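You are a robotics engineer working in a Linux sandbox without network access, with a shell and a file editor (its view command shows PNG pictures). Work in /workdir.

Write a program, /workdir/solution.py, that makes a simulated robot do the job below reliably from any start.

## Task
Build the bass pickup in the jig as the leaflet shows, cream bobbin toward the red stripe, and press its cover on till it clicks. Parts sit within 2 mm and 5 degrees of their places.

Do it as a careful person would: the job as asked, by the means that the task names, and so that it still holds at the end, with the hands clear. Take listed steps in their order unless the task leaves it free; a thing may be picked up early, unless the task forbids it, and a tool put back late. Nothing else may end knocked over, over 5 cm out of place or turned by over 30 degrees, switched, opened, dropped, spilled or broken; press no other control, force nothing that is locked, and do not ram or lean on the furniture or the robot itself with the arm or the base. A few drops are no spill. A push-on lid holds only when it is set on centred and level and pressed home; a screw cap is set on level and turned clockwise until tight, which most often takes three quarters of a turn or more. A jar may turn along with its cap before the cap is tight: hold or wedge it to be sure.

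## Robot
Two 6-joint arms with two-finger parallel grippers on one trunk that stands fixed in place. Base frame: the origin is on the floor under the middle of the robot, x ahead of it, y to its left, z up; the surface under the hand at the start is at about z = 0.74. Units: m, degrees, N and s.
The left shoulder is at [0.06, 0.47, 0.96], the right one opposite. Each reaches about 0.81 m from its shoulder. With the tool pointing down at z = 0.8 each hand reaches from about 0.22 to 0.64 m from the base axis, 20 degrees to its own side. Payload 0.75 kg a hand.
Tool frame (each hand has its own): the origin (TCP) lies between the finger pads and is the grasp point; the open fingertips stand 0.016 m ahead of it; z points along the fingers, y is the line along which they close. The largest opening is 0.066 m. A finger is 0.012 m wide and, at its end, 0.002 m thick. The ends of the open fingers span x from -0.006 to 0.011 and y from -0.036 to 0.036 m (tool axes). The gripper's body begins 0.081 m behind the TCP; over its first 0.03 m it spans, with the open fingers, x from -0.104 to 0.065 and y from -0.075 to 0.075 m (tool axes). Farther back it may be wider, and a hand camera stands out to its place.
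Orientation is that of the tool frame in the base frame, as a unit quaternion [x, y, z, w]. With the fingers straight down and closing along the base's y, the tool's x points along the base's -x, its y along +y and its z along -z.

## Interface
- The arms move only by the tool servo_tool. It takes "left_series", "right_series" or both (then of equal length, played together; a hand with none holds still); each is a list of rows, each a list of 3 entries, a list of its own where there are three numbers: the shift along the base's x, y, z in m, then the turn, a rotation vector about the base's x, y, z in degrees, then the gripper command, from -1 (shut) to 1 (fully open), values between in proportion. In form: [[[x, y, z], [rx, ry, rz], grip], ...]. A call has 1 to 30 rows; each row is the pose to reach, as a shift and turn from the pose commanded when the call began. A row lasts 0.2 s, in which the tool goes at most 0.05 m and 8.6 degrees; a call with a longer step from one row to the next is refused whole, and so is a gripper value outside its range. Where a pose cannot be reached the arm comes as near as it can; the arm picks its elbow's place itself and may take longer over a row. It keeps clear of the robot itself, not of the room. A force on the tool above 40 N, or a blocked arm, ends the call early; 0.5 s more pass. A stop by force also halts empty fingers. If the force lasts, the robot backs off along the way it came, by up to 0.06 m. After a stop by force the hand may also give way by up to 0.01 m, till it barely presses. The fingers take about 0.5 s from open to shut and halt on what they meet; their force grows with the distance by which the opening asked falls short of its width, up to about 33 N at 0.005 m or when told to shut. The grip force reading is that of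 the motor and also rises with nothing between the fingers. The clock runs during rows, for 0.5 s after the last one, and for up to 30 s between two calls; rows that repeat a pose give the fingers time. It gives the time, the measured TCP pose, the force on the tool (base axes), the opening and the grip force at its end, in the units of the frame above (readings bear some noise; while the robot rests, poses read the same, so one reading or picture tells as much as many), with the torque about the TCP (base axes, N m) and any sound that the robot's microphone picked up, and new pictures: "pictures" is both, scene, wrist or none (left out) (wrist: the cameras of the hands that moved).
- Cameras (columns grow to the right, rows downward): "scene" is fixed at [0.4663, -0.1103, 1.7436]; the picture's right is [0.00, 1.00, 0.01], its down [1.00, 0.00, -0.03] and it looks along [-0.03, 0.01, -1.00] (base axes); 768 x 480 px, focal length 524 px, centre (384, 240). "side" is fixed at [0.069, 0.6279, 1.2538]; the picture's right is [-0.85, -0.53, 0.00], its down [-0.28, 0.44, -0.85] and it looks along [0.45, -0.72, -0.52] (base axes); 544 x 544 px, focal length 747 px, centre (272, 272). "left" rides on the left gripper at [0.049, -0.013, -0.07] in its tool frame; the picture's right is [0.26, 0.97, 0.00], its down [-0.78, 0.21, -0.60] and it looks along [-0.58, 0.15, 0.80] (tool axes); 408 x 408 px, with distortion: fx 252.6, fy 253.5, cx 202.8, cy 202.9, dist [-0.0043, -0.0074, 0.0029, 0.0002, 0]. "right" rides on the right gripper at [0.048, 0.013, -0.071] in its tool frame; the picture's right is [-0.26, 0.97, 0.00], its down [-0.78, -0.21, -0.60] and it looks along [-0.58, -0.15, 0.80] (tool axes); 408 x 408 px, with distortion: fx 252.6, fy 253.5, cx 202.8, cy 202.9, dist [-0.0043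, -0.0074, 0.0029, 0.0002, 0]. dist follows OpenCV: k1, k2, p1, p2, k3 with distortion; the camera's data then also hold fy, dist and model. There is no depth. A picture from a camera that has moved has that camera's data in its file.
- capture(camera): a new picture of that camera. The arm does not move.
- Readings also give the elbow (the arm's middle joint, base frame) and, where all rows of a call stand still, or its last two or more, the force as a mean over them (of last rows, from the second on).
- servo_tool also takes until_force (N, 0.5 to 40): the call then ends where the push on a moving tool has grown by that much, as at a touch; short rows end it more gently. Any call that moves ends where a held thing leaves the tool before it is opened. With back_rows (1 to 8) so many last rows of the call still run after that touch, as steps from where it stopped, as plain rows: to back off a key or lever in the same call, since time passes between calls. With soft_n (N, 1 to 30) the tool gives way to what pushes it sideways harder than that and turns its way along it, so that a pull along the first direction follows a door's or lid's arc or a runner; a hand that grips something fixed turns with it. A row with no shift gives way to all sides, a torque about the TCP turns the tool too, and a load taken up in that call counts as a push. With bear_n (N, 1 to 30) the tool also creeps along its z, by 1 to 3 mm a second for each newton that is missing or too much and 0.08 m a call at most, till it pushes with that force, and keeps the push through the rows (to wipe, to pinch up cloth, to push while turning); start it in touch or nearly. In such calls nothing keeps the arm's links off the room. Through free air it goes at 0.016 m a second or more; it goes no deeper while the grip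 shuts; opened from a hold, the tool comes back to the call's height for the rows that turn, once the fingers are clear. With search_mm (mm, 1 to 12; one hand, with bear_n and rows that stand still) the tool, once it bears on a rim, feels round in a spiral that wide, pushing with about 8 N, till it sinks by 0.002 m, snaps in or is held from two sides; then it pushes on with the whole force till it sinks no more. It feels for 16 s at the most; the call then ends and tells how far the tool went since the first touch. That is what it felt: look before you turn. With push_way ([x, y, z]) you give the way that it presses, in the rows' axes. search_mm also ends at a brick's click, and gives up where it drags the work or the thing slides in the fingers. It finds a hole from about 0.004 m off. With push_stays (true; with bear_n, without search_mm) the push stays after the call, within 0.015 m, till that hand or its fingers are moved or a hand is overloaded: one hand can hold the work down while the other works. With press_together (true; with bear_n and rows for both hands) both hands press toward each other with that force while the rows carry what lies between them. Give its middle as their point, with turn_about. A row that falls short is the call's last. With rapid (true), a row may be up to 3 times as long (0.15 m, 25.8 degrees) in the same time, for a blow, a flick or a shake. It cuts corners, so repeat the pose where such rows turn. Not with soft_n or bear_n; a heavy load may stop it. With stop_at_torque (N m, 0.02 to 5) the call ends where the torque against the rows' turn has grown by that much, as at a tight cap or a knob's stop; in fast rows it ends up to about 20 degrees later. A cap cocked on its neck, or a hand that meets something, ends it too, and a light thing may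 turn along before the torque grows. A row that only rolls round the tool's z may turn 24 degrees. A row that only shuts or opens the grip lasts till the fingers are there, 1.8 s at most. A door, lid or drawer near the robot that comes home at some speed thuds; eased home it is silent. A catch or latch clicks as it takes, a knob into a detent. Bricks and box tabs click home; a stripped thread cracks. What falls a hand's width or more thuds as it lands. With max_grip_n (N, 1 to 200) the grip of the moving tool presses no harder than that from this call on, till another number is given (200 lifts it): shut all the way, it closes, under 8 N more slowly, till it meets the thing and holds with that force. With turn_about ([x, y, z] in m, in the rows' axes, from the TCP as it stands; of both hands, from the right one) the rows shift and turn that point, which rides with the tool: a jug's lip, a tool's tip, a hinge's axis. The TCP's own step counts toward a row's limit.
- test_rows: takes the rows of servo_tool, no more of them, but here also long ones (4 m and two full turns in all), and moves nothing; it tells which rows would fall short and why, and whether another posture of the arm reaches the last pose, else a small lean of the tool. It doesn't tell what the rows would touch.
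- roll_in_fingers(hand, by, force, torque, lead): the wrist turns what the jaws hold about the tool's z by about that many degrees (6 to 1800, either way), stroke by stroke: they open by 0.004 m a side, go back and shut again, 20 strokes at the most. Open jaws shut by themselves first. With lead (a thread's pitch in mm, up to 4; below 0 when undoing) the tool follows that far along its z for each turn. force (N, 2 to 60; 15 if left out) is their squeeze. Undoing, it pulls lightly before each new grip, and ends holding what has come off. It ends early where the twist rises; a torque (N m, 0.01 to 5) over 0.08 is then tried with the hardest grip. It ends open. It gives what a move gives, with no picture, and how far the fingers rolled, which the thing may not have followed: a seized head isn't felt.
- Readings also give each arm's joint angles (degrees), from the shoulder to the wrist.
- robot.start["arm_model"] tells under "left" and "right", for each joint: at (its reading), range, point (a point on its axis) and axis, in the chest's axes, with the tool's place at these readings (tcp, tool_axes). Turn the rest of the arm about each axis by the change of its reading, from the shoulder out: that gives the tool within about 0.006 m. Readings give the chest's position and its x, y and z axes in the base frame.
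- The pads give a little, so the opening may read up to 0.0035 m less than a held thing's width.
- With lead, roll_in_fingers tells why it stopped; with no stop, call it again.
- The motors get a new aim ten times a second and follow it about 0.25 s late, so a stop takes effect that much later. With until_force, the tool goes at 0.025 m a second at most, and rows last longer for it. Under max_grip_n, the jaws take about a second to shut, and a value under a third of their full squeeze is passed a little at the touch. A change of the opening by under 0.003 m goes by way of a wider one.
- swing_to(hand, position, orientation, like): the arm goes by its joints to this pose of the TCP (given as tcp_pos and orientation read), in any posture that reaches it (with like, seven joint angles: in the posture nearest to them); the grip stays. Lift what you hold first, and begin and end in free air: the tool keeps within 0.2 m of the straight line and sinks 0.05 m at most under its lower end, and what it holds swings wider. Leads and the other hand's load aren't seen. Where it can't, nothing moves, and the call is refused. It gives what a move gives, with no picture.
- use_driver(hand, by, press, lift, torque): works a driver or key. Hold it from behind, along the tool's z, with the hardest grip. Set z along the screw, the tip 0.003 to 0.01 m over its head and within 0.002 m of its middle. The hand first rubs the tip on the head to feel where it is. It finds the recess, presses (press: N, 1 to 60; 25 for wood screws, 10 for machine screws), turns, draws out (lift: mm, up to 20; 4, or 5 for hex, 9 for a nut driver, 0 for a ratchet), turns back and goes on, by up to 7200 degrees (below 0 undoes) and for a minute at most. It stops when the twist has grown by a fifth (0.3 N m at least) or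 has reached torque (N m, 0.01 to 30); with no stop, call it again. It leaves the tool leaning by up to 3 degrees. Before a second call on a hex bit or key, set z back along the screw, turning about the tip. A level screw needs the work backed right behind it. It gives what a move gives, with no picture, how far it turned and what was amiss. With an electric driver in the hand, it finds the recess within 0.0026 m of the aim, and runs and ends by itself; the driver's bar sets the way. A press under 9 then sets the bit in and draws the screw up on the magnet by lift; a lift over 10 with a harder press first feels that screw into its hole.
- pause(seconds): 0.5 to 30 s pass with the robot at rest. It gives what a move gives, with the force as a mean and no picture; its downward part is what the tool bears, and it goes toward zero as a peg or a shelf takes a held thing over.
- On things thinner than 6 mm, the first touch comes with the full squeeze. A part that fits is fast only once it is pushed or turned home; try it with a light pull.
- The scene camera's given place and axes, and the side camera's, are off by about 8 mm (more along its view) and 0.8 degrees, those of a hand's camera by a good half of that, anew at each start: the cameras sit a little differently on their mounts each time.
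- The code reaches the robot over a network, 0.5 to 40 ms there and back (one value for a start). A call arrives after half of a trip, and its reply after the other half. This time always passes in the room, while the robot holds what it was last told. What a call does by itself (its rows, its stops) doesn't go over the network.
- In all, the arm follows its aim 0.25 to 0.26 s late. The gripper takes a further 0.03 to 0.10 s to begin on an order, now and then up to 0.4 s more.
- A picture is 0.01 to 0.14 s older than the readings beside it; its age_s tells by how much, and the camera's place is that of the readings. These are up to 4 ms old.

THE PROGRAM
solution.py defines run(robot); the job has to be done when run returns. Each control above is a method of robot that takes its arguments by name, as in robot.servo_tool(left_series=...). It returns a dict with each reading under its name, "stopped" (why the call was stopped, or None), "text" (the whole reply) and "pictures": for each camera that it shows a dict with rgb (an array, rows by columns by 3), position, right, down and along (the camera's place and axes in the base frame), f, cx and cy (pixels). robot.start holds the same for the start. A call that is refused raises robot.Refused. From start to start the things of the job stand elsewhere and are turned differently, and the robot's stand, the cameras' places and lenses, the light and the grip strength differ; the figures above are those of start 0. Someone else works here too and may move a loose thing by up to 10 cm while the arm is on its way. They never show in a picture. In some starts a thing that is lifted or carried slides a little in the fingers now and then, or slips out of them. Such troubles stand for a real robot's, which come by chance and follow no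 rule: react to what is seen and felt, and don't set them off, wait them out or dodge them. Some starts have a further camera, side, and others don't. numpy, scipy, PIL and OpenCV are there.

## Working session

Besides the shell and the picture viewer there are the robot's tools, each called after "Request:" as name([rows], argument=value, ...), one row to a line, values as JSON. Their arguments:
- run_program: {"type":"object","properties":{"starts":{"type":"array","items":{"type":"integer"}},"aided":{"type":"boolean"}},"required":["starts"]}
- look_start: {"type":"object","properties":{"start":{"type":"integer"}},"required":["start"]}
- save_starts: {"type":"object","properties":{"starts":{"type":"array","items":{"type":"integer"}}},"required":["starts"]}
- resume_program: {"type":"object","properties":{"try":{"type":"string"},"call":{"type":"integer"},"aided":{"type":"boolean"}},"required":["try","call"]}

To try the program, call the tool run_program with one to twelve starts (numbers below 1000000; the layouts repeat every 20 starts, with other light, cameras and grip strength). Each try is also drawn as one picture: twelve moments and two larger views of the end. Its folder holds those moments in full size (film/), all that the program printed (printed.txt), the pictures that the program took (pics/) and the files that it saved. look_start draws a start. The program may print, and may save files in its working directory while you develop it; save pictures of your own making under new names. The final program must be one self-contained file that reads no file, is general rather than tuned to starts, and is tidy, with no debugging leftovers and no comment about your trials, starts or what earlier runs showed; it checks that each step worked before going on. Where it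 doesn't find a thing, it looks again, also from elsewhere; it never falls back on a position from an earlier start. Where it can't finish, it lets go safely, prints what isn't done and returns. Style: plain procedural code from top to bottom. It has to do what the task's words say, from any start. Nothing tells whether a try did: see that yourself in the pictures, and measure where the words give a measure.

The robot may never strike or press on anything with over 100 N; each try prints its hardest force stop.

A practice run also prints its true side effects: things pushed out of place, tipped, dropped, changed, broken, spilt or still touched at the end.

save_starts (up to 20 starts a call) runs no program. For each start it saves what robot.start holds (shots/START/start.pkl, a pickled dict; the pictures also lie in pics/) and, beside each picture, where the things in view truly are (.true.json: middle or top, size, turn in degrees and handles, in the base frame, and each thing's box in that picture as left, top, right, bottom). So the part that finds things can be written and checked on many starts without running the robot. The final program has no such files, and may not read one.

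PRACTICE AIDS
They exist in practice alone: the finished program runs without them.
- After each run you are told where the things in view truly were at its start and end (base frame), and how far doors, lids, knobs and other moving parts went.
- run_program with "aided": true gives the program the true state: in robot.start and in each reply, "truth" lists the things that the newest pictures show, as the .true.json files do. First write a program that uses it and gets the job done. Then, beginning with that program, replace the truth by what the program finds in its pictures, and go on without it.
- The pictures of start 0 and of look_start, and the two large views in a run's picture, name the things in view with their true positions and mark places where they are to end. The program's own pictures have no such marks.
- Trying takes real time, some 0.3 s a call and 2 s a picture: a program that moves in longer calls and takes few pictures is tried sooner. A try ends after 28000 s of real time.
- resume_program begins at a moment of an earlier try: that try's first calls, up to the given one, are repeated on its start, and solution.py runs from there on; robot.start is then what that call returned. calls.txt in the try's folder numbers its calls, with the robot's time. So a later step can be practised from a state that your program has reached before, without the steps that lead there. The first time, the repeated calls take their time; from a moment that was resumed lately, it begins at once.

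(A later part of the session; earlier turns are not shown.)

Request:
run_program(starts=[61,64,66,69,72,74,78,79])

```text
start 61: the program ran to its end; ended at 1145 s after 854 calls; force stops 0; side effects: none; picture: runs/032_start61/film.png
truly, at the start (base frame, m): pickup base plate middle [0.343, -0.271, 0.762], turned -75.0 degrees; ferrite bar middle [0.403, -0.256, 0.757], turned -75.0 degrees; spacer strip middle [0.437, -0.247, 0.757], turned -75.0 degrees; spacer strip middle [0.467, -0.239, 0.757], turned -75.0 degrees; cream bobbin middle [0.433, 0.313, 0.746], turned 32.0 degrees; gold pole piece middle [0.288, 0.022, 0.752], turned 17.0 degrees; gold pole piece middle [0.552, 0.017, 0.752], turned -53.0 degrees; gold pole piece middle [0.289, -0.041, 0.752], turned 151.0 degrees; gold pole piece middle [0.347, -0.058, 0.752], turned 89.0 degrees; gold pole piece middle [0.396, -0.085, 0.752], turned -179.0 degrees; black bobbin middle [0.486, 0.148, 0.746], turned -68.0 degrees; silver pole piece middle [0.377, -0.001, 0.752], turned -157.0 degrees; silver pole piece middle [0.538, 0.202, 0.752], turned 103.0 degrees; silver pole piece middle [0.464, 0.225, 0.752], turned 180.0 degrees; silver pole piece middle [0.401, 0.028, 0.752], turned -89.0 degrees; silver pole piece middle [0.375, -0.035, 0.752], turned -56.0 degrees
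truly, at the end (base frame, m): pickup base plate middle [0.476, -0.04, 0.766], turned -90.0 degrees; ferrite bar middle [0.477, -0.04, 0.763], turned 90.0 degrees; spacer strip middle [0.458, -0.041, 0.763], turned 90.0 degrees; spacer strip middle [0.495, -0.041, 0.763], turned -90.0 degrees; cream bobbin middle [0.465, -0.041, 0.773], turned 90.0 degrees; gold pole piece middle [0.288, 0.022, 0.752], turned 17.0 degrees; gold pole piece middle [0.552, 0.017, 0.752], turned -53.0 degrees; gold pole piece middle [0.289, -0.041, 0.752], turned 151.0 degrees; gold pole piece middle [0.347, -0.058, 0.752], turned 89.0 degrees; gold pole piece middle [0.395, -0.085, 0.752], turned -180.0 degrees; black bobbin middle [0.487, -0.041, 0.773], turned -90.0 degrees; silver pole piece middle [0.377, -0.001, 0.752], turned -157.0 degrees; silver pole piece middle [0.538, 0.202, 0.752], turned 103.0 degrees; silver pole piece middle [0.464, 0.225, 0.752], turned 180.0 degrees; silver pole piece middle [0.401, 0.028, 0.752], turned -89.0 degrees; silver pole piece middle [0.375, -0.035, 0.752], turned -56.0 degrees
Trying again: the right arm stopped in row 8 (right hand): the held thing left the tool.
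Trying again: test drop.
Trying again: test drop.
Trying again: the fingers didn't close on the spacer as they should.
Trying again: test drop.
Trying again: no hand can get at the spacer.
Trying again: the fingers didn't close on the spacer as they should.
The pickup is built, and its cover has clicked on.

start 64: the program ran to its end; ended at 1216 s after 903 calls; force stops 0; side effects: none; picture: runs/032_start64/film.png
truly, at the start (base frame, m): pickup base plate middle [0.426, -0.308, 0.762], turned -101.0 degrees; ferrite bar middle [0.487, -0.32, 0.757], turned -101.0 degrees; spacer strip middle [0.521, -0.327, 0.757], turned -101.0 degrees; spacer strip middle [0.552, -0.332, 0.757], turned -101.0 degrees; cream bobbin middle [0.346, -0.267, 0.746], turned -105.0 degrees; gold pole piece middle [0.469, -0.033, 0.752], turned 6.0 degrees; gold pole piece middle [0.484, 0.016, 0.752], turned -84.0 degrees; gold pole piece middle [0.309, 0.206, 0.752], turned 75.0 degrees; gold pole piece middle [0.385, 0.213, 0.752], turned -109.0 degrees; gold pole piece middle [0.393, -0.08, 0.752], turned -8.0 degrees; black bobbin middle [0.486, 0.132, 0.746], turned 170.0 degrees; silver pole piece middle [0.329, -0.165, 0.752], turned 50.0 degrees; silver pole piece middle [0.366, -0.063, 0.752], turned -123.0 degrees; silver pole piece middle [0.289, -0.175, 0.752], turned 143.0 degrees; silver pole piece middle [0.292, 0.023, 0.752], turned 40.0 degrees; silver pole piece middle [0.531, -0.036, 0.752], turned 8.0 degrees
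truly, at the end (base frame, m): pickup base plate middle [0.476, -0.14, 0.766], turned -90.0 degrees; ferrite bar middle [0.476, -0.14, 0.763], turned -90.0 degrees; spacer strip middle [0.495, -0.14, 0.763], turned 90.0 degrees; spacer strip middle [0.458, -0.14, 0.763], turned 90.0 degrees; cream bobbin middle [0.466, -0.14, 0.773], turned 90.0 degrees; gold pole piece middle [0.469, -0.033, 0.752], turned 6.0 degrees; gold pole piece middle [0.484, 0.016, 0.752], turned -84.0 degrees; gold pole piece middle [0.309, 0.206, 0.752], turned 75.0 degrees; gold pole piece middle [0.385, 0.213, 0.752], turned -109.0 degrees; gold pole piece middle [0.381, -0.077, 0.745], turned 75.0 degrees; black bobbin middle [0.487, -0.14, 0.773], turned 90.0 degrees; silver pole piece middle [0.329, -0.165, 0.752], turned 50.0 degrees; silver pole piece middle [0.366, -0.063, 0.752], turned -123.0 degrees; silver pole piece middle [0.289, -0.175, 0.752], turned 143.0 degrees; silver pole piece middle [0.292, 0.023, 0.752], turned 40.0 degrees; silver pole piece middle [0.531, -0.036, 0.752], turned 8.0 degrees
Trying again: test drop.
Trying again: test drop.
Trying again: the fingers didn't close on the spacer as they should.
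Trying again: the fingers didn't close on the spacer as they should.
Trying again: the fingers didn't close on the spacer as they should.
Trying again: the right arm stopped in row 8 (right hand): the held thing left the tool.
The pickup is built, and its cover has clicked on.

start 66: the program ran to its end; ended at 1880 s after 1358 calls; force stops 2, the hardest at 40 N; side effects: none; picture: runs/032_start66/film.png
truly, at the start (base frame, m): pickup base plate middle [0.372, -0.07, 0.748], turned -95.0 degrees; ferrite bar middle [0.483, -0.249, 0.757], turned -96.0 degrees; spacer strip middle [0.518, -0.253, 0.757], turned -96.0 degrees; spacer strip middle [0.549, -0.257, 0.757], turned -96.0 degrees; cream bobbin middle [0.517, 0.202, 0.746], turned -78.0 degrees; gold pole piece middle [0.379, 0.251, 0.752], turned -137.0 degrees; gold pole piece middle [0.294, 0.221, 0.752], turned -68.0 degrees; gold pole piece middle [0.548, -0.127, 0.752], turned 180.0 degrees; gold pole piece middle [0.418, 0.228, 0.752], turned -87.0 degrees; gold pole piece middle [0.551, 0.03, 0.752], turned -30.0 degrees; black bobbin middle [0.564, -0.041, 0.746], turned 87.0 degrees; silver pole piece middle [0.48, 0.004, 0.752], turned -162.0 degrees; silver pole piece middle [0.374, -0.174, 0.752], turned 94.0 degrees; silver pole piece middle [0.292, -0.059, 0.752], turned -44.0 degrees; silver pole piece middle [0.333, -0.215, 0.752], turned -40.0 degrees; silver pole piece middle [0.359, 0.005, 0.752], turned -50.0 degrees
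truly, at the end (base frame, m): pickup base plate middle [0.476, -0.09, 0.766], turned -90.0 degrees; ferrite bar middle [0.477, -0.089, 0.763], turned 90.0 degrees; spacer strip middle [0.495, -0.09, 0.763], turned 90.0 degrees; spacer strip middle [0.458, -0.089, 0.763], turned -90.0 degrees; cream bobbin middle [0.466, -0.09, 0.773], turned 90.0 degrees; gold pole piece middle [0.379, 0.251, 0.752], turned -137.0 degrees; gold pole piece middle [0.294, 0.221, 0.752], turned -68.0 degrees; gold pole piece middle [0.548, -0.127, 0.752], turned 180.0 degrees; gold pole piece middle [0.418, 0.228, 0.752], turned -87.0 degrees; gold pole piece middle [0.551, 0.03, 0.752], turned -30.0 degrees; black bobbin middle [0.487, -0.089, 0.773], turned 90.0 degrees; silver pole piece middle [0.48, 0.004, 0.752], turned -162.0 degrees; silver pole piece middle [0.374, -0.174, 0.752], turned 94.0 degrees; silver pole piece middle [0.292, -0.059, 0.752], turned -44.0 degrees; silver pole piece middle [0.333, -0.215, 0.752], turned -40.0 degrees; silver pole piece middle [0.359, 0.005, 0.752], turned -50.0 degrees
Trying again: test drop.
Trying again: test drop.
Trying again: the right arm stopped in row 2 (right hand): the held thing left the tool.
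Trying again: something is in the way of the ferrite bar.
Trying again: something is in the way of the ferrite bar.
Trying again: the ferrite bar isn't where it was.
Trying again: test drop.
Trying again: the spacer doesn't sit right.
Trying again: something is in the way of the spacer.
Trying again: no hand can get at the spacer.
Trying again: no hand can get at the spacer.
Trying again: test drop.
Trying again: the fingers didn't close on the black bobbin as they should.
Trying again: no hand can get at the black bobbin.
Trying again: test drop.
Trying again: the fingers didn't close on the cream bobbin as they should.
Trying again: the right arm stopped in row 1 (right hand): the force on the tool passed its limit at 40 N (the readings are from after the stop).
Trying again: the right arm stopped in row 1 (right hand): the force on the tool passed its limit at 40 N (the readings are from after the stop).
Trying again: no hand can get at the cream bobbin.
Trying again: the fingers didn't close on the cream bobbin as they should.
The pickup is built, and its cover has clicked on.

start 69: the program ran to its end; ended at 874 s after 648 calls; force stops 0; side effects: none; picture: runs/032_start69/film.png
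truly, at the start (base frame, m): pickup base plate middle [0.305, -0.197, 0.759], turned 60.0 degrees; ferrite bar middle [0.387, -0.186, 0.757], turned -118.0 degrees; spacer strip middle [0.418, -0.202, 0.757], turned -118.0 degrees; spacer strip middle [0.445, -0.217, 0.757], turned -118.0 degrees; cream bobbin middle [0.534, 0.427, 0.746], turned -90.0 degrees; gold pole piece middle [0.301, 0.047, 0.752], turned 28.0 degrees; gold pole piece middle [0.658, 0.296, 0.752], turned -130.0 degrees; gold pole piece middle [0.289, 0.275, 0.752], turned -82.0 degrees; gold pole piece middle [0.304, 0.239, 0.752], turned -155.0 degrees; gold pole piece middle [0.468, 0.274, 0.752], turned 42.0 degrees; black bobbin middle [0.507, 0.163, 0.746], turned -15.0 degrees; silver pole piece middle [0.301, 0.166, 0.752], turned 46.0 degrees; silver pole piece middle [0.463, 0.221, 0.752], turned -136.0 degrees; silver pole piece middle [0.382, 0.027, 0.752], turned -48.0 degrees; silver pole piece middle [0.354, 0.085, 0.752], turned -30.0 degrees; silver pole piece middle [0.346, 0.057, 0.752], turned 44.0 degrees
truly, at the end (base frame, m): pickup base plate middle [0.477, 0.061, 0.766], turned -90.0 degrees; ferrite bar middle [0.477, 0.06, 0.763], turned 90.0 degrees; spacer strip middle [0.494, 0.061, 0.763], turned 90.0 degrees; spacer strip middle [0.458, 0.061, 0.763], turned 90.0 degrees; cream bobbin middle [0.465, 0.06, 0.773], turned -90.0 degrees; gold pole piece middle [0.301, 0.047, 0.752], turned 28.0 degrees; gold pole piece middle [0.658, 0.296, 0.752], turned -130.0 degrees; gold pole piece middle [0.289, 0.275, 0.752], turned -82.0 degrees; gold pole piece middle [0.304, 0.239, 0.752], turned -155.0 degrees; gold pole piece middle [0.468, 0.274, 0.752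], turned 42.0 degrees; black bobbin middle [0.488, 0.061, 0.773], turned 90.0 degrees; silver pole piece middle [0.301, 0.166, 0.752], turned 46.0 degrees; silver pole piece middle [0.463, 0.221, 0.752], turned -136.0 degrees; silver pole piece middle [0.382, 0.027, 0.752], turned -48.0 degrees; silver pole piece middle [0.354, 0.085, 0.752], turned -30.0 degrees; silver pole piece middle [0.346, 0.057, 0.752], turned 44.0 degrees
Trying again: test drop.
Trying again: test drop.
Trying again: test drop.
Trying again: test drop.
The pickup is built, and its cover has clicked on.

start 72: the program ran to its end; ended at 833 s after 541 calls; force stops 0; side effects: none; picture: runs/032_start72/film.png
truly, at the start (base frame, m): pickup base plate middle [0.359, -0.125, 0.748], turned 159.0 degrees; ferrite bar middle [0.398, -0.257, 0.757], turned -81.0 degrees; spacer strip middle [0.433, -0.251, 0.757], turned -81.0 degrees; spacer strip middle [0.463, -0.246, 0.757], turned -81.0 degrees; cream bobbin middle [0.602, 0.27, 0.746], turned 118.0 degrees; gold pole piece middle [0.505, 0.22, 0.752], turned -166.0 degrees; gold pole piece middle [0.445, 0.275, 0.752], turned -112.0 degrees; gold pole piece middle [0.556, 0.117, 0.752], turned 95.0 degrees; gold pole piece middle [0.309, 0.198, 0.752], turned 127.0 degrees; gold pole piece middle [0.292, 0.08, 0.752], turned 12.0 degrees; black bobbin middle [0.336, -0.001, 0.746], turned -43.0 degrees; silver pole piece middle [0.549, 0.154, 0.752], turned 57.0 degrees; silver pole piece middle [0.459, 0.102, 0.752], turned -45.0 degrees; silver pole piece middle [0.377, 0.298, 0.752], turned 158.0 degrees; silver pole piece middle [0.543, 0.073, 0.752], turned -161.0 degrees; silver pole piece middle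 [0.458, 0.136, 0.752], turned -171.0 degrees
truly, at the end (base frame, m): pickup base plate middle [0.401, -0.078, 0.748], turned 87.0 degrees; ferrite bar middle [0.398, -0.257, 0.757], turned -81.0 degrees; spacer strip middle [0.433, -0.251, 0.757], turned -81.0 degrees; spacer strip middle [0.463, -0.246, 0.757], turned -81.0 degrees; cream bobbin middle [0.602, 0.27, 0.746], turned 118.0 degrees; gold pole piece middle [0.505, 0.22, 0.752], turned -166.0 degrees; gold pole piece middle [0.445, 0.275, 0.752], turned -112.0 degrees; gold pole piece middle [0.556, 0.117, 0.752], turned 95.0 degrees; gold pole piece middle [0.309, 0.198, 0.752], turned 127.0 degrees; gold pole piece middle [0.292, 0.08, 0.752], turned 12.0 degrees; black bobbin middle [0.336, -0.001, 0.746], turned -43.0 degrees; silver pole piece middle [0.549, 0.154, 0.752], turned 57.0 degrees; silver pole piece middle [0.459, 0.102, 0.752], turned -45.0 degrees; silver pole piece middle [0.377, 0.298, 0.752], turned 158.0 degrees; silver pole piece middle [0.543, 0.073, 0.752], turned -161.0 degrees; silver pole piece middle [0.458, 0.136, 0.752], turned -171.0 degrees
Trying again: test drop.
Trying again: no hand can get at the base plate.
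Trying again: no hand can get at the base plate.
Trying again: no hand can get at the base plate.
Trying again: no hand can get at the base plate.
Trying again: no hand can get at the base plate.
Trying again: no hand can get at the base plate.
Trying again: no hand can get at the base plate.
Trying again: no hand can get at the base plate.
Trying again: no hand can get at the base plate.
Trying again: no hand can get at the base plate.
Trying again: no hand can get at the base plate.
Giving up: the base plate couldn't be put in. Not done: base plate, ferrite bar, spacer, spacer, black bobbin, cream bobbin, silver pole, silver pole, silver pole, silver pole, silver pole, gold pole, gold pole, gold pole, gold pole, gold pole, cover

start 74: the program ran to its end; ended at 970 s after 727 calls; force stops 0; side effects: none; picture: runs/032_start74/film.png
truly, at the start (base frame, m): pickup base plate middle [0.335, -0.03, 0.748], turned -20.0 degrees; ferrite bar middle [0.387, -0.27, 0.757], turned -64.0 degrees; spacer strip middle [0.419, -0.255, 0.757], turned -64.0 degrees; spacer strip middle [0.447, -0.241, 0.757], turned -64.0 degrees; cream bobbin middle [0.516, 0.273, 0.746], turned -170.0 degrees; gold pole piece middle [0.397, 0.036, 0.752], turned 2.0 degrees; gold pole piece middle [0.429, 0.183, 0.752], turned 60.0 degrees; gold pole piece middle [0.672, 0.24, 0.752], turned -106.0 degrees; gold pole piece middle [0.375, -0.144, 0.752], turned -172.0 degrees; gold pole piece middle [0.549, -0.013, 0.752], turned 71.0 degrees; black bobbin middle [0.531, 0.13, 0.746], turned 76.0 degrees; silver pole piece middle [0.498, 0.215, 0.752], turned -130.0 degrees; silver pole piece middle [0.412, -0.035, 0.752], turned 40.0 degrees; silver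 pole piece middle [0.444, 0.307, 0.752], turned 43.0 degrees; silver pole piece middle [0.35, -0.1, 0.752], turned 101.0 degrees; silver pole piece middle [0.438, 0.087, 0.752], turned 120.0 degrees
truly, at the end (base frame, m): pickup base plate middle [0.476, -0.04, 0.766], turned 90.0 degrees; ferrite bar middle [0.477, -0.041, 0.763], turned -90.0 degrees; spacer strip middle [0.458, -0.04, 0.763], turned -90.0 degrees; spacer strip middle [0.495, -0.041, 0.763], turned -90.0 degrees; cream bobbin middle [0.466, -0.041, 0.773], turned -90.0 degrees; gold pole piece middle [0.397, 0.036, 0.752], turned 2.0 degrees; gold pole piece middle [0.429, 0.183, 0.752], turned 60.0 degrees; gold pole piece middle [0.672, 0.24, 0.752], turned -106.0 degrees; gold pole piece middle [0.375, -0.144, 0.752], turned -172.0 degrees; gold pole piece middle [0.549, -0.013, 0.752], turned 71.0 degrees; black bobbin middle [0.488, -0.04, 0.773], turned 89.0 degrees; silver pole piece middle [0.498, 0.215, 0.752], turned -130.0 degrees; silver pole piece middle [0.412, -0.035, 0.752], turned 40.0 degrees; silver pole piece middle [0.444, 0.307, 0.752], turned 43.0 degrees; silver pole piece middle [0.35, -0.1, 0.752], turned 101.0 degrees; silver pole piece middle [0.438, 0.087, 0.752], turned 120.0 degrees
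Trying again: test drop.
Trying again: test drop.
Trying again: test drop.
Trying again: something is in the way of the cream bobbin.
Trying again: something is in the way of the cream bobbin.
The pickup is built, and its cover has clicked on.

start 78: the program ran to its end; ended at 1421 s after 999 calls; force stops 0; side effects: none; picture: runs/032_start78/film.png
truly, at the start (base frame, m): pickup base plate middle [0.318, 0.007, 0.748], turned -74.0 degrees; ferrite bar middle [0.448, -0.209, 0.757], turned -83.0 degrees; spacer strip middle [0.482, -0.205, 0.757], turned -83.0 degrees; spacer strip middle [0.513, -0.201, 0.757], turned -83.0 degrees; cream bobbin middle [0.294, -0.082, 0.746], turned -83.0 degrees; gold pole piece middle [0.372, -0.096, 0.752], turned -62.0 degrees; gold pole piece middle [0.443, 0.125, 0.752], turned 109.0 degrees; gold pole piece middle [0.285, 0.188, 0.752], turned 105.0 degrees; gold pole piece middle [0.499, 0.094, 0.752], turned 112.0 degrees; gold pole piece middle [0.435, 0.169, 0.752], turned 50.0 degrees; black bobbin middle [0.515, 0.286, 0.746], turned 174.0 degrees; silver pole piece middle [0.395, 0.029, 0.752], turned -170.0 degrees; silver pole piece middle [0.413, 0.084, 0.752], turned 84.0 degrees; silver pole piece middle [0.527, -0.044, 0.752], turned -7.0 degrees; silver pole piece middle [0.455, 0.242, 0.752], turned -58.0 degrees; silver pole piece middle [0.298, 0.089, 0.752], turned -137.0 degrees
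truly, at the end (base frame, m): pickup base plate middle [0.477, -0.04, 0.766], turned -90.0 degrees; ferrite bar middle [0.477, -0.04, 0.763], turned 90.0 degrees; spacer strip middle [0.495, -0.04, 0.763], turned -90.0 degrees; spacer strip middle [0.459, -0.04, 0.763], turned 90.0 degrees; cream bobbin middle [0.465, -0.04, 0.773], turned 90.0 degrees; gold pole piece middle [0.372, -0.096, 0.752], turned -62.0 degrees; gold pole piece middle [0.443, 0.125, 0.752], turned 109.0 degrees; gold pole piece middle [0.285, 0.188, 0.752], turned 105.0 degrees; gold pole piece middle [0.499, 0.094, 0.752], turned 112.0 degrees; gold pole piece middle [0.435, 0.169, 0.752], turned 50.0 degrees; black bobbin middle [0.488, -0.04, 0.773], turned 90.0 degrees; silver pole piece middle [0.395, 0.029, 0.752], turned -171.0 degrees; silver pole piece middle [0.413, 0.084, 0.752], turned 84.0 degrees; silver pole piece middle [0.527, -0.044, 0.752], turned -7.0 degrees; silver pole piece middle [0.455, 0.242, 0.752], turned -58.0 degrees; silver pole piece middle [0.298, 0.089, 0.752], turned -137.0 degrees
Trying again: test drop.
Trying again: the base plate isn't where it was.
Trying again: test drop.
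Trying again: the ferrite bar isn't where it was.
Trying again: the fingers didn't close on the ferrite bar as they should.
Trying again: the ferrite bar isn't where it was.
Trying again: the ferrite bar isn't where it was.
Trying again: the right arm fell short.
Trying again: test drop.
Trying again: test drop.
Trying again: test drop.
The pickup is built, and its cover has clicked on.

start 79: the program ran to its end; ended at 1175 s after 853 calls; force stops 0; side effects: none; picture: runs/032_start79/film.png
truly, at the start (base frame, m): pickup base plate middle [0.343, -0.196, 0.762], turned -118.0 degrees; ferrite bar middle [0.398, -0.225, 0.757], turned -118.0 degrees; spacer strip middle [0.429, -0.241, 0.757], turned -118.0 degrees; spacer strip middle [0.456, -0.255, 0.757], turned -118.0 degrees; cream bobbin middle [0.481, 0.237, 0.746], turned -85.0 degrees; gold pole piece middle [0.513, 0.097, 0.752], turned -161.0 degrees; gold pole piece middle [0.35, 0.296, 0.752], turned 168.0 degrees; gold pole piece middle [0.397, 0.295, 0.752], turned 125.0 degrees; gold pole piece middle [0.619, 0.217, 0.752], turned 124.0 degrees; gold pole piece middle [0.299, -0.067, 0.752], turned 6.0 degrees; black bobbin middle [0.377, 0.004, 0.746], turned -84.0 degrees; silver pole piece middle [0.494, 0.052, 0.752], turned -56.0 degrees; silver pole piece middle [0.543, 0.158, 0.752], turned -132.0 degrees; silver pole piece middle [0.505, 0.13, 0.752], turned 35.0 degrees; silver pole piece middle [0.321, -0.036, 0.752], turned 90.0 degrees; silver pole piece middle [0.577, 0.225, 0.752], turned 34.0 degrees
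truly, at the end (base frame, m): pickup base plate middle [0.477, -0.04, 0.766], turned 90.0 degrees; ferrite bar middle [0.477, -0.04, 0.763], turned 90.0 degrees; spacer strip middle [0.496, -0.039, 0.763], turned -90.0 degrees; spacer strip middle [0.459, -0.04, 0.763], turned -90.0 degrees; cream bobbin middle [0.466, -0.04, 0.773], turned -90.0 degrees; gold pole piece middle [0.513, 0.097, 0.752], turned -161.0 degrees; gold pole piece middle [0.35, 0.296, 0.752], turned 168.0 degrees; gold pole piece middle [0.397, 0.295, 0.752], turned 125.0 degrees; gold pole piece middle [0.619, 0.217, 0.752], turned 124.0 degrees; gold pole piece middle [0.299, -0.067, 0.752], turned 6.0 degrees; black bobbin middle [0.488, -0.039, 0.773], turned -90.0 degrees; silver pole piece middle [0.494, 0.052, 0.752], turned -56.0 degrees; silver pole piece middle [0.543, 0.158, 0.752], turned -132.0 degrees; silver pole piece middle [0.505, 0.13, 0.752], turned 35.0 degrees; silver pole piece middle [0.321, -0.036, 0.752], turned 90.0 degrees; silver pole piece middle [0.577, 0.225, 0.752], turned 34.0 degrees
Trying again: test drop.
Trying again: test drop.
Trying again: the fingers didn't close on the spacer as they should.
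Trying again: the fingers didn't close on the spacer as they should.
Trying again: no hand can get at the spacer.
Trying again: no hand can get at the spacer.
Trying again: no hand can get at the spacer.
Trying again: no hand can get at the spacer.
Trying again: test drop.
Trying again: test drop.
The pickup is built, and its cover has clicked on.
```

```bash
cd /workdir && python st.py 032 1500; wc -l src/*.py; ls
```

```text
032_start61 | 85 baR !slip {base18.79} | 150 baR -0.3 | 191 feR DROP0.2 !test drop {ferr14.82} | 250 feR -0.4 | 308 spR DROP0.7 !test drop {spac14.94 spac18.84} | 367 spR !miss | 383 spR> | 404 spR | 440 spR -0.6 | 479 spR DROP0.1 !test drop {spac-0.91} !noplan {Lspac-0.94} | 577 spR> | 597 spR !miss {Lspac0.98} | 665 spR> | 684 spR | 709 spR -0.7 | 749 blL -0.2 | 813 crL -0.4 | 854
032_start64 | 73 baR -0.6 | 114 feR -0.6 | 153 spR DROP0.9 !test drop {spac14.96 spac26.87} | 213 spR -0.2 | 262 spR DROP0.7 !test drop {Lspac18.87} | 322 spR> | 351 spR | 380 spR !miss | 391 spR> | 413 spR | 442 spR !miss {Lspac0.98} | 499 spR> | 519 spR> | 541 spR | 567 spR !miss | 577 spR> | 603 spR | 641 spR w5.2 5.1 -0.9 | 702 blL> | 734 blR !slip {Lblac-0.60} | 793 blR | 821 blR 0.1 | 861 crR -0.7 | 903
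032_start66 | 81 baR DROP0.0 !test drop {} | 144 baR -0.7 | 178 feR DROP0.2 !test drop {ferr14.76} | 238 feR !slip {ferr26.76} | 302 feR !blocked {ferr26.76} | 363 feR !blocked {rack-0.82 Lferr26.70} | 426 feR !gone {rack-0.77 ferr26.73} | 468 feR 0.1 | 515 spR -0.6 | 555 spR DROP1.0 !test drop {spac26.81} | 615 spR 0.5 (3.0,2.2) !sit | 655 spR !blocked {} !noplan {rack-0.89 spac-0.83} !noplan {rack-0.90 spac26.77} | 798 spR w1.6 1.3 0.8 (1.9,3.3) | 875 blR LEAF7.8 DROP0.4 !test drop {} | 939 blR LEAF-0.3 LEAF-2.4 !miss !noplan {} | 993 blR LEAF7.5 LEAF-5.4 LEAF-5.6 LEAF-1.2 -0.8 | 1027 crL DROP1.0 !test drop {Lcrea26.62} | 1100 crR !miss | 1124 crR !force {Lcrea26.72} | 1195 crR !force !noplan {rack-0.90 Lcrea26.67} | 1252 crR !miss {rack-0.84 Lcrea26.80} | 1302 crR | 1322 crR -0.7 | 1358
032_start69 | 74 baR> | 100 baL DROP0.1 !test drop {} | 161 baL -0.3 | 195 feR w1.7 1.2 1.0 | 280 spR DROP0.6 !test drop {spac14.98} | 337 spL w5.5 -0.2 | 393 spR -0.3 | 439 blL DROP0.6 !test drop {blac20.73} | 502 blL -0.5 | 543 crL DROP0.7 !test drop {} | 604 crL -0.2 | 648
032_start72 | 76 baR DROP0.6 !test drop {} !noplan {} !noplan {} !noplan {rack0.65} !noplan {rack0.62} !noplan {rack0.62} !noplan {rack0.63} !noplan {rack0.61} !noplan {rack-0.63} !noplan {rack0.60} !noplan {rack0.62} !noplan | 541
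032_start74 | 81 baR -1.1 | 122 feR -0.6 | 151 spR DROP0.3 !test drop {Lspac0.98 spac14.97} | 211 spR> | 236 spR | 261 spR -0.2 | 293 spR -0.3 | 336 blL DROP0.0 !test drop {} | 396 blL LEAF7.8 -0.1 | 456 crL DROP0.9 !test drop {Lcrea26.62} | 522 crR !blocked {Lcrea26.61} | 592 crR !blocked {Lcrea40.68} | 659 crR | 688 crR -0.2 (1.5,1.4) | 727
032_start78 | 79 baR DROP0.3 !test drop {base0.54} | 139 baR !gone {base-0.52} | 182 baR -0.4 | 220 feR DROP0.9 !test drop {Lferr26.73} | 284 feR !gone {ferr26.73} | 328 feR !miss {Lferr26.67} | 384 feR !gone {rack-0.80 ferr26.59} | 427 feR !gone {rack-0.78 Lferr26.57} | 471 feR !the right arm fell short {rack-0.77 Lferr26.60} | 526 feR | 547 feR 1.1 | 591 spR DROP0.3 !test drop {spac14.97} | 648 spR w6.6 6.0 w5.7 -0.5 | 732 spR DROP0.8 !test drop {spac26.83} | 791 spR -0.9 | 829 blL -0.2 | 880 crR DROP0.7 !test drop {Lcrea0.87} | 945 crR | 963 crR -0.1 | 999
032_start79 | 79 baR -0.8 | 127 feR DROP0.3 !test drop {} | 187 feR -0.2 | 220 spR DROP0.8 !test drop {spac14.98 Lspac26.95} | 281 spR> | 306 spR !miss | 322 spR !miss {Lspac14.97} | 381 spR LEAF6.3 | 405 spR -0.1 !noplan {} !noplan {} !noplan {} !noplan {rack-0.89 spac14.98} | 612 spR -0.1 | 660 blR DROP0.9 !test drop {blac26.47} | 718 blR -0.0 | 758 crL DROP0.1 !test drop {} | 818 crL -0.1 | 853
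   71 src/a_geom.py
   40 src/b_arm.py
  173 src/c_shapes.py
  141 src/d_vision.py
  149 src/e_survey.py
  277 src/f_motion.py
  239 src/g_look.py
  148 src/h_plan.py
  293 src/i_handle.py
  154 src/j_main.py
 1685 total
b4.pkl
build.py
common.py
dbg.py
e.py
e1.py
e2.py
e3.py
e4.py
e5.py
e6.py
e7.py
e8.py
ed.py
jig4.pkl
jig4b.pkl
layouts.pkl
lg.sh
lib.py
off.py
pics
probe_lib.py
r5.pkl
refit.py
rg.sh
runs
sh.py
shapes_dev.py
shots
sl.py
sm.sh
so.py
solution.py
src
src_030
st.py
st8.npz
st9.npz
start0
sv.py
t1.py
t10.py
t11.py
t12.py
t13.py
t14.py
t15.py
t16.py
t17.py
t18.py
t19.py
t2.py
t20.py
t21.py
t22.py
t23.py
t24.py
t25.py
t26.py
t27.py
t28.py
t29.py
t3.py
t30.py
t31.py
t32.py
t33.py
t34.py
t35.py
t36.py
t37.py
t38.py
t38b.py
t39.py
t4.py
t40.py
t41.py
t42.py
t43.py
t44.py
t45.py
t46.py
t47.py
t48.py
t49.py
t5.py
t50.py
t51.py
t52.py
t53.py
t54.py
t55.py
t56.py
t57.py
t58.py
t59.py
t6.py
t60.py
t61.py
t62.py
t7.py
t8.py
t9.py
v
views4.pkl
vis0.py
x5.py
x_a.py
x_collect.py
x_drop.py
x_noise.py
x_noise2.py
x_steer.py
x_steer2.py
```

```bash
cd /workdir && cat src/h_plan.py src/j_main.py
```

```text
# ---------------------------------------------------------------- choosing grasps

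BODY = np.array([(x, y, z) for x in np.linspace(-108, 70, 10) for y in np.linspace(-78, 78, 9) for z in (-76, -130)]
                + [(x, y, z) for x, z in ((68, -55), (82, -75)) for y in (-38, -19, 0, 19, 38)] + [(0, 0, -HAND)])
FINGER = np.array([(3.5 + across * (5 + 0.28 * back) - 0.08 * back, y, 15.9 - back) for across in (-1, -0.5, 0, 0.5, 1)
                   for back in (0, 3, 6, 10, 15, 20, 27, 35, 45, 60) for y in (0.1 * back, 2 + 0.43 * back)])
LEEWAY = 9.0
LOOK_HEIGHT = 40.0


def finger_points(opening):
    return np.vstack([(FINGER + (0, opening / 2, 0)) * (1, side, 1) for side in (1, -1)])


def leaflet_room(tool, points):
    """The least distance of points on a tool from the leaflet, and from the wall that it leans on."""
    x, y, z = apply(inv(cell.leaflet) @ tool, points).T
    return np.minimum(np.maximum(0.58 * z - 0.81 * x, abs(y) - LEAFLET_WIDTH / 2 - 5), 185 - x).min()


def room(tool, opening, thing):
    """The least distance from the hand to all that it must not touch."""
    fingers, body = apply(tool, finger_points(opening)), apply(tool, BODY) - (0, 0, 3)
    beside = np.maximum(body[:, 2] - TABLE - 70, np.minimum(body[:, 1] - cell.sides[0], cell.sides[1] + 120 - body[:, 1]) + 30)
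    least = min(leaflet_room(np.eye(4), np.vstack([fingers, body])) - 2, body[:, 2].min() - TABLE, beside.min())
    if fingers[:, 2].min() < TABLE - 2.5:
        return 0.0
    points = np.vstack([fingers, body[body[:, 2] < TABLE + 60]])
    for other in cell.things:
        if other is not thing and other.state in ("loose", "fixed") and norm(gap(other.pose, tool)[:2]) < 300:
            for x, y, length, width, height in other.shape.solids:
                local = apply(inv(other.pose), points) - (x, y, 0)
                least = min(least, np.maximum(np.max(abs(local[:, :2]) - (length / 2, width / 2), 1),
                                              local[:, 2] - height + 3).min())
    return least


def make_grasp(thing, turn, lean, cost=0.0, along=0.0, roll=0.0):
    """A way to hold a thing: the tool's pose in its frame, the span between the fingers and how wide they open.

    Lean lifts the camera over the thing. Roll is about its length, and needs an approach from farther back.
    """
    _, width, top = thing.shape.size
    height = (top / 2 + 0.5 if roll else thing.shape.grip_height) + 5 * abs(np.sin(np.radians(lean)))
    pose = spin(2, turn) @ shift(along, 0, height) @ spin(0, roll) @ spin(1, lean) @ DOWN @ shift(*-TIP)
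    return SimpleNamespace(pose=pose, span=width, opening=width + LEEWAY, cost=cost, passing=False,
                           depth=top / 2 + 7 if roll else top - thing.shape.grip_height)


def varied(grasp, cost, **changes):
    return SimpleNamespace(**{**vars(grasp), "cost": grasp.cost + cost, **changes})


def grasps_of(thing):
    """All the ways to hold a thing. After trouble, chance has a say, and the fingers may go into tighter gaps."""
    if thing.shape.round:
        grasps = [make_grasp(thing, turn, lean, abs(lean - 10) / 15 + abs(along), along)
                  for turn in range(0, 360, 15) for lean in (-15, 0, 10, 20, 27, 33, 38) for along in (0, -2.8, 2.8)]
    elif is_lying(thing):
        grasps = [make_grasp(thing, turn, lean, abs(lean) / 30 + abs(along) / 8, along) for turn in (0, 180)
                  for lean in (-42, -20, 0, 15, 27, 38) for along in ((0,) if "pole" in thing.kind else (0, -20, 20))]
    else:
        best = {"base plate": 0, "spacer": 3, "ferrite bar": 3, "cover": 7}.get(thing.kind, 12)
        grasps = [make_grasp(thing, turn, lean, abs(lean - best) / (6 + best) + abs(along) / 8 + abs(roll) / 2, along, roll)
                  for turn in (0, 180) for lean in (-20, -10, 0, 3, 7, 12, 18, 24, 29, 34) for along in (0, -10, 10, -20, 20)
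                  for roll in ((0, -10, 10, -19, 19) if "bobbin" in thing.kind else (0,))]
    if thing.kind == "cover":
        grasps += [varied(grasp, 5, pose=shift(y=y) @ grasp.pose, span=4.4, opening=4.4 + LEEWAY, passing=True)
                   for grasp in grasps for y in (-22, 22)]
    if thing.shape is LYING["spacer"]:
        slanted = [make_grasp(thing, turn, 0, roll=roll) for turn in (0, 180) for roll in (-43, 43)]
        grasps += [varied(grasp, 0, pose=grasp.pose @ shift(z=3.5), span=5.2) for grasp in slanted]
    if cell.troubles:
        grasps += [varied(grasp, 6, opening=grasp.span + 3) for grasp in grasps]
    return [varied(grasp, cell.chance.uniform(0, 1.5 * max(cell.troubles - 1, 0))) for grasp in grasps]


def grasp_cost(arm, thing, pose, grasp):
    tool = pose @ grasp.pose
    cost = strain(arm.hand, tool)
    if cost < np.inf:
        clear = min(room(tool, grasp.opening, thing), leaflet_room(shift(z=LOOK_HEIGHT) @ tool, finger_points(WIDE)) - 4)
        cost = max(cost, strain(arm.hand, raised(tool))) + 6 / clear if clear > 1 else np.inf
    return cost


def rack_places():
    """Places across the rack's rails, where a slanted finger can reach under a strip."""
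    return [rack.pose @ flat(x, 0, RAIL_TOP, 90) for rack in things_of("rack") for x in range(-75, 76, 25)]


def either_way(thing, pose):
    return [pose @ spin(2, turn) for turn in range(0, 360, 15 if thing.shape.round else 180)]


def pickups(thing, pose):
    """The ways to pick a thing up at a pose, the cheapest first, each as (cost, arm, grasp)."""
    ways = [(grasp.cost + grasp_cost(arm, thing, pose, grasp), arm, grasp)
            for grasp in grasps_of(thing) for arm in cell.arms.values()]
    return sorted((way for way in ways if way[0] < np.inf), key=lambda way: way[0])


def best_carry(thing, ways, ends):
    """The cheapest of these pickups that can take a thing to one of the ends: (cost, arm, grasp, end)."""
    best = (np.inf, None, None, None)
    for cost, arm, grasp in ways:
        for end in ends if cost < best[0] else []:
            if cost + strain(arm.hand, end @ grasp.pose) < best[0]:
                best = min(best, (cost + grasp_cost(arm, thing, end, grasp), arm, grasp, end), key=lambda way: way[0])
    return best


def resting_places(thing, count):
    """Unlike free places on the table, first those that are roomy and that both arms reach."""
    places, (length, width, _) = [], thing.shape.size
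    rim = np.array([(x, y, 0) for x in np.linspace(-length / 2, length / 2, 9) for y in (-width / 2, 0, width / 2)])
    spots = MAP[30:130:5, ::5][cell.ground[30:130:5, ::5]]
    farthest = np.max([norm(spots - shoulder(hand)[:2], axis=1) for hand in SIDE], 0)
    for yaw in (0,) if thing.shape.round else range(0, 180, 30):
        points = spots[:, None] + apply(spin(2, yaw), rim)[:, :2]
        margins = [points[..., 0] - cell.front - 25, points[..., 1] - cell.sides[0] - 10, cell.sides[1] - 10 - points[..., 1]]
        margins += [outside(points, other.pose, 0, 0, *other.shape.size[:2]) for other in cell.things if other is not thing]
        places += [(40 / min(clear, 45) + np.clip(far - 560, 0, 150) / 25, *spot, yaw)
                   for spot, far, clear in zip(spots, farthest, np.min(margins, (0, 2))) if clear > 8]
    chosen = []
    for _, *place in sorted(places):
        if len(chosen) < count and all(norm(np.subtract(place, other)) > 25 for other in chosen):
            chosen.append(place)
    return [flat(x, y, TABLE, yaw) for x, y, yaw in chosen]


def plan_carry(thing, ends):
    """The next carry toward one of the ends, straight there or to a resting place: (arm, grasp, where to, whether final)."""
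    ways = pickups(thing, thing.pose)
    best = (*best_carry(thing, [way for way in ways if not way[2].passing], ends), True)
    places = rack_places() if thing.shape is LYING["spacer"] else resting_places(thing, 40)
    for i, place in enumerate(places if ways and best[0] > max(12, ways[0][0] + 6) else []):
        if i < 5 or best[0] == np.inf:
            cost, *way = best_carry(thing, ways, either_way(thing, place))
            if cost + 5 < best[0]:
                cost += 5 + best_carry(thing, [way for way in pickups(thing, place) if not way[2].passing], ends)[0]
                best = min(best, (cost, *way, False), key=lambda way: way[0])
    if best[0] == np.inf:
        raise Lost(f"no hand can get at the {thing.kind}")
    dbg_print("plan", thing.kind, round(best[0], 1), best[1].hand, to_six(best[2].pose @ DOWN).round(), to_six(best[3]).round(), best[4])  #DBG
    return best[1:]


# ---------------------------------------------------------------- the job

# Each step: the part, what it goes on, its place there, the height of that place's rim, how low the fingers may go.
# The jig's red stripe lies toward +y.
STEPS = [
    ("base plate", "jig", shift(z=JIG_TOP), 4, JIG_TOP),
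    ("ferrite bar", "base plate", shift(z=1.8), 6, 1.8),
    ("spacer", "base plate", shift(0, -18.3, 1.8), 6, 1.8),
    ("spacer", "base plate", shift(0, 18.3, 1.8), 6, 1.8),
    ("black bobbin", "base plate", shift(0, -11.2, 8.3), 7.2, 8.3),
    ("cream bobbin", "base plate", shift(0, 11.2, 8.3), 7.2, 20.8),
    *[("silver pole", "black bobbin", shift(POLE_PITCH * i, 0, -6.5), 19, 17.5) for i in range(-2, 3)],
    *[("gold pole", "cream bobbin", shift(POLE_PITCH * i, 0, -6.5), 19, 17.5) for i in range(-2, 3)],
    ("cover", "base plate", shift(z=1.8), 18.5, 16),
]


def free_hands():
    """Puts what a hand still holds on a free place, or else lets go of it. Tells whether all went to a known place."""
    known = True
    for arm in cell.arms.values():
        if arm.held and arm.width > 1.5:
            arm.span = arm.width + 1
            places = [end for place in resting_places(arm.held, 30) for end in either_way(arm.held, place)]
            place = best_carry(arm.held, [(0, arm, SimpleNamespace(pose=inv(arm.hold), opening=arm.span + LEEWAY))], places)[3]
            if place is not None:
                set_down(arm, place)
        if arm.held:
            let_go(arm)
            known = False
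        elif tip_of(arm.tool)[2] < TABLE + 60:
            glide(arm, [raised(arm.tool, TABLE + 65)], 8)
    return known


def choose(kind, base):
    """The loose thing of a kind to take next: a sure one that a hand can get at, and near the base.

    A doubtful one gets a closer look first.
    """
    while True:
        loose = sorted((thing for thing in things_of(kind) if thing.state == "loose"),
                       key=lambda thing: norm(gap(thing.pose, base.pose)[:2]) if thing.sure else 2000 - thing.score)
        thing = next((thing for thing in loose if not thing.sure or pickups(thing, thing.pose)), None)
        if thing is None:
            raise Lost(f"no hand can get at the {kind}" if loose else f"no loose {kind} is in sight")
        if thing.sure:
            return thing
        look_closer(thing)


def stood_up(thing):
    """Poses at free places from which a lying thing, when let go, settles upright."""
    length, width, height = thing.shape.size
    if "pole" in thing.kind:
        return [place @ flat(0, 0, length / 2, yaw) @ spin(1, pitch) @ shift(z=-height / 2)
                for place in resting_places(thing, 4) for yaw in range(0, 360, 15) for pitch in (80, -80)]
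    tipped = shift(0, -height / 2, 2) @ spin(0, -np.degrees(np.arctan(width / height)) - 13) @ shift(y=-width / 2)
    return [end @ tipped for place in resting_places(thing, 40) for end in either_way(thing, place)]


def fetch(kind, base, place):
    """Picks up a loose thing so that it can go into its place, passing it by the table if need be: (arm, its place)."""
    thing = choose(kind, base)
    for _ in range(5):
        dbg_mark(kind)  #DBG
        upright = not is_lying(thing)
        arm, grasp, end, final = plan_carry(thing, either_way(thing, base.pose @ place) if upright else stood_up(thing))
        pick(arm, thing, grasp)
        if final and upright:
            return arm, inv(base.pose) @ end
        set_down(arm, end)
        if final:
            thing.shape, thing.pose = SHAPES[kind], levelled(thing.pose @ shift(z=0.75 * thing.shape.size[2]), TABLE)
    raise Trouble(f"the {kind} can't be brought to the jig")


def try_step(kind, base_kind, place, rim, floor):
    """Puts one part in and makes sure that it sits right."""
    base = things_of(base_kind)[0]
    arm, end = fetch(kind, base, place)
    thing, cell.clicked = arm.held, False
    insert(arm, base, end, rim, floor)
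    let_go(arm)
    aside, above = inspect(arm, thing, base, place)
    dbg_print("result", aside, above, cell.clicked)  #DBG
    if "bobbin" in kind and aside < 2 and above > 1.8:
        aside, above = inspect(press(thing, 14, 0.8), thing, base, place)
    for bear in (1.5, 2.5, 3.2):
        if kind == "cover" and aside < 3 and not cell.clicked:
            aside, above = inspect(press(thing, 42, bear), thing, base, place)
    if not (cell.clicked if kind == "cover" else aside < 2 and above < (2.3 if thing.shape.size[1] > 20 else 3.3)):
        raise Trouble(f"the {kind} doesn't sit right")
    thing.pose, thing.state = base.pose @ place @ levelled(inv(base.pose @ place) @ thing.pose, 0), "built"
    cell.built.append(thing)


def do_step(step):
    """Tries a step till it's done. After trouble, frees the hands and, if need be, looks for the part anew."""
    kind, lost = step[0], False
    for cell.troubles in range(12):
        try:
            if not free_hands() or lost:
                survey([overviews()], ("rack", kind) if cell.troubles > 3 else (kind,), anywhere=True)
            return try_step(*step)
        except Trouble as trouble:
            print(f"Trying again: {trouble}.")
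            dbg_print("TROUBLE", trouble)  #DBG
            lost = isinstance(trouble, Lost) or cell.troubles % 3 == 2
    raise Trouble(f"the {kind} couldn't be put in")


def get_bearings():
    """Calibrates the arms and finds the things, looking again if that fails."""
    for cell.troubles in range(3):
        try:
            cell.things = []
            views = calibrate()
            spot_surroundings(views)
            return survey([views], COUNTS)
        except Trouble as trouble:
            print(f"Looking again: {trouble}.")
            dbg_print("TROUBLE", trouble)  #DBG
    raise Trouble("the work place couldn't be made out")


def withdraw():
    """Empties the hands and takes them clear of the work."""
    for _ in range(3):
        try:
            free_hands()
            for arm in cell.arms.values():
                park(arm)
            return
        except Trouble as trouble:
            print(f"While withdrawing: {trouble}.")


def run(robot):
    vars(cell).update(robot=robot, arms={hand: make_arm(hand) for hand in ("left", "right")},
                      things=[], built=[], misses=[], troubles=0, clicked=False, chance=np.random.default_rng(0),
                      ground=MAP[..., 0] < 640, sides=(-450, 300), leaflet=flat(650, 0, TABLE))
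    note_reply(robot.start)
    for arm in cell.arms.values():
        lose_step(arm)
    try:
        get_bearings()
        for step in STEPS:
            if dbg_skip(step): continue  #DBG
            do_step(step)
        print("The pickup is built, and its cover has clicked on.")
    except Trouble as trouble:
        print(f"Giving up: {trouble}. Not done:", ", ".join(step[0] for step in STEPS[len(cell.built):]))
    withdraw()
```

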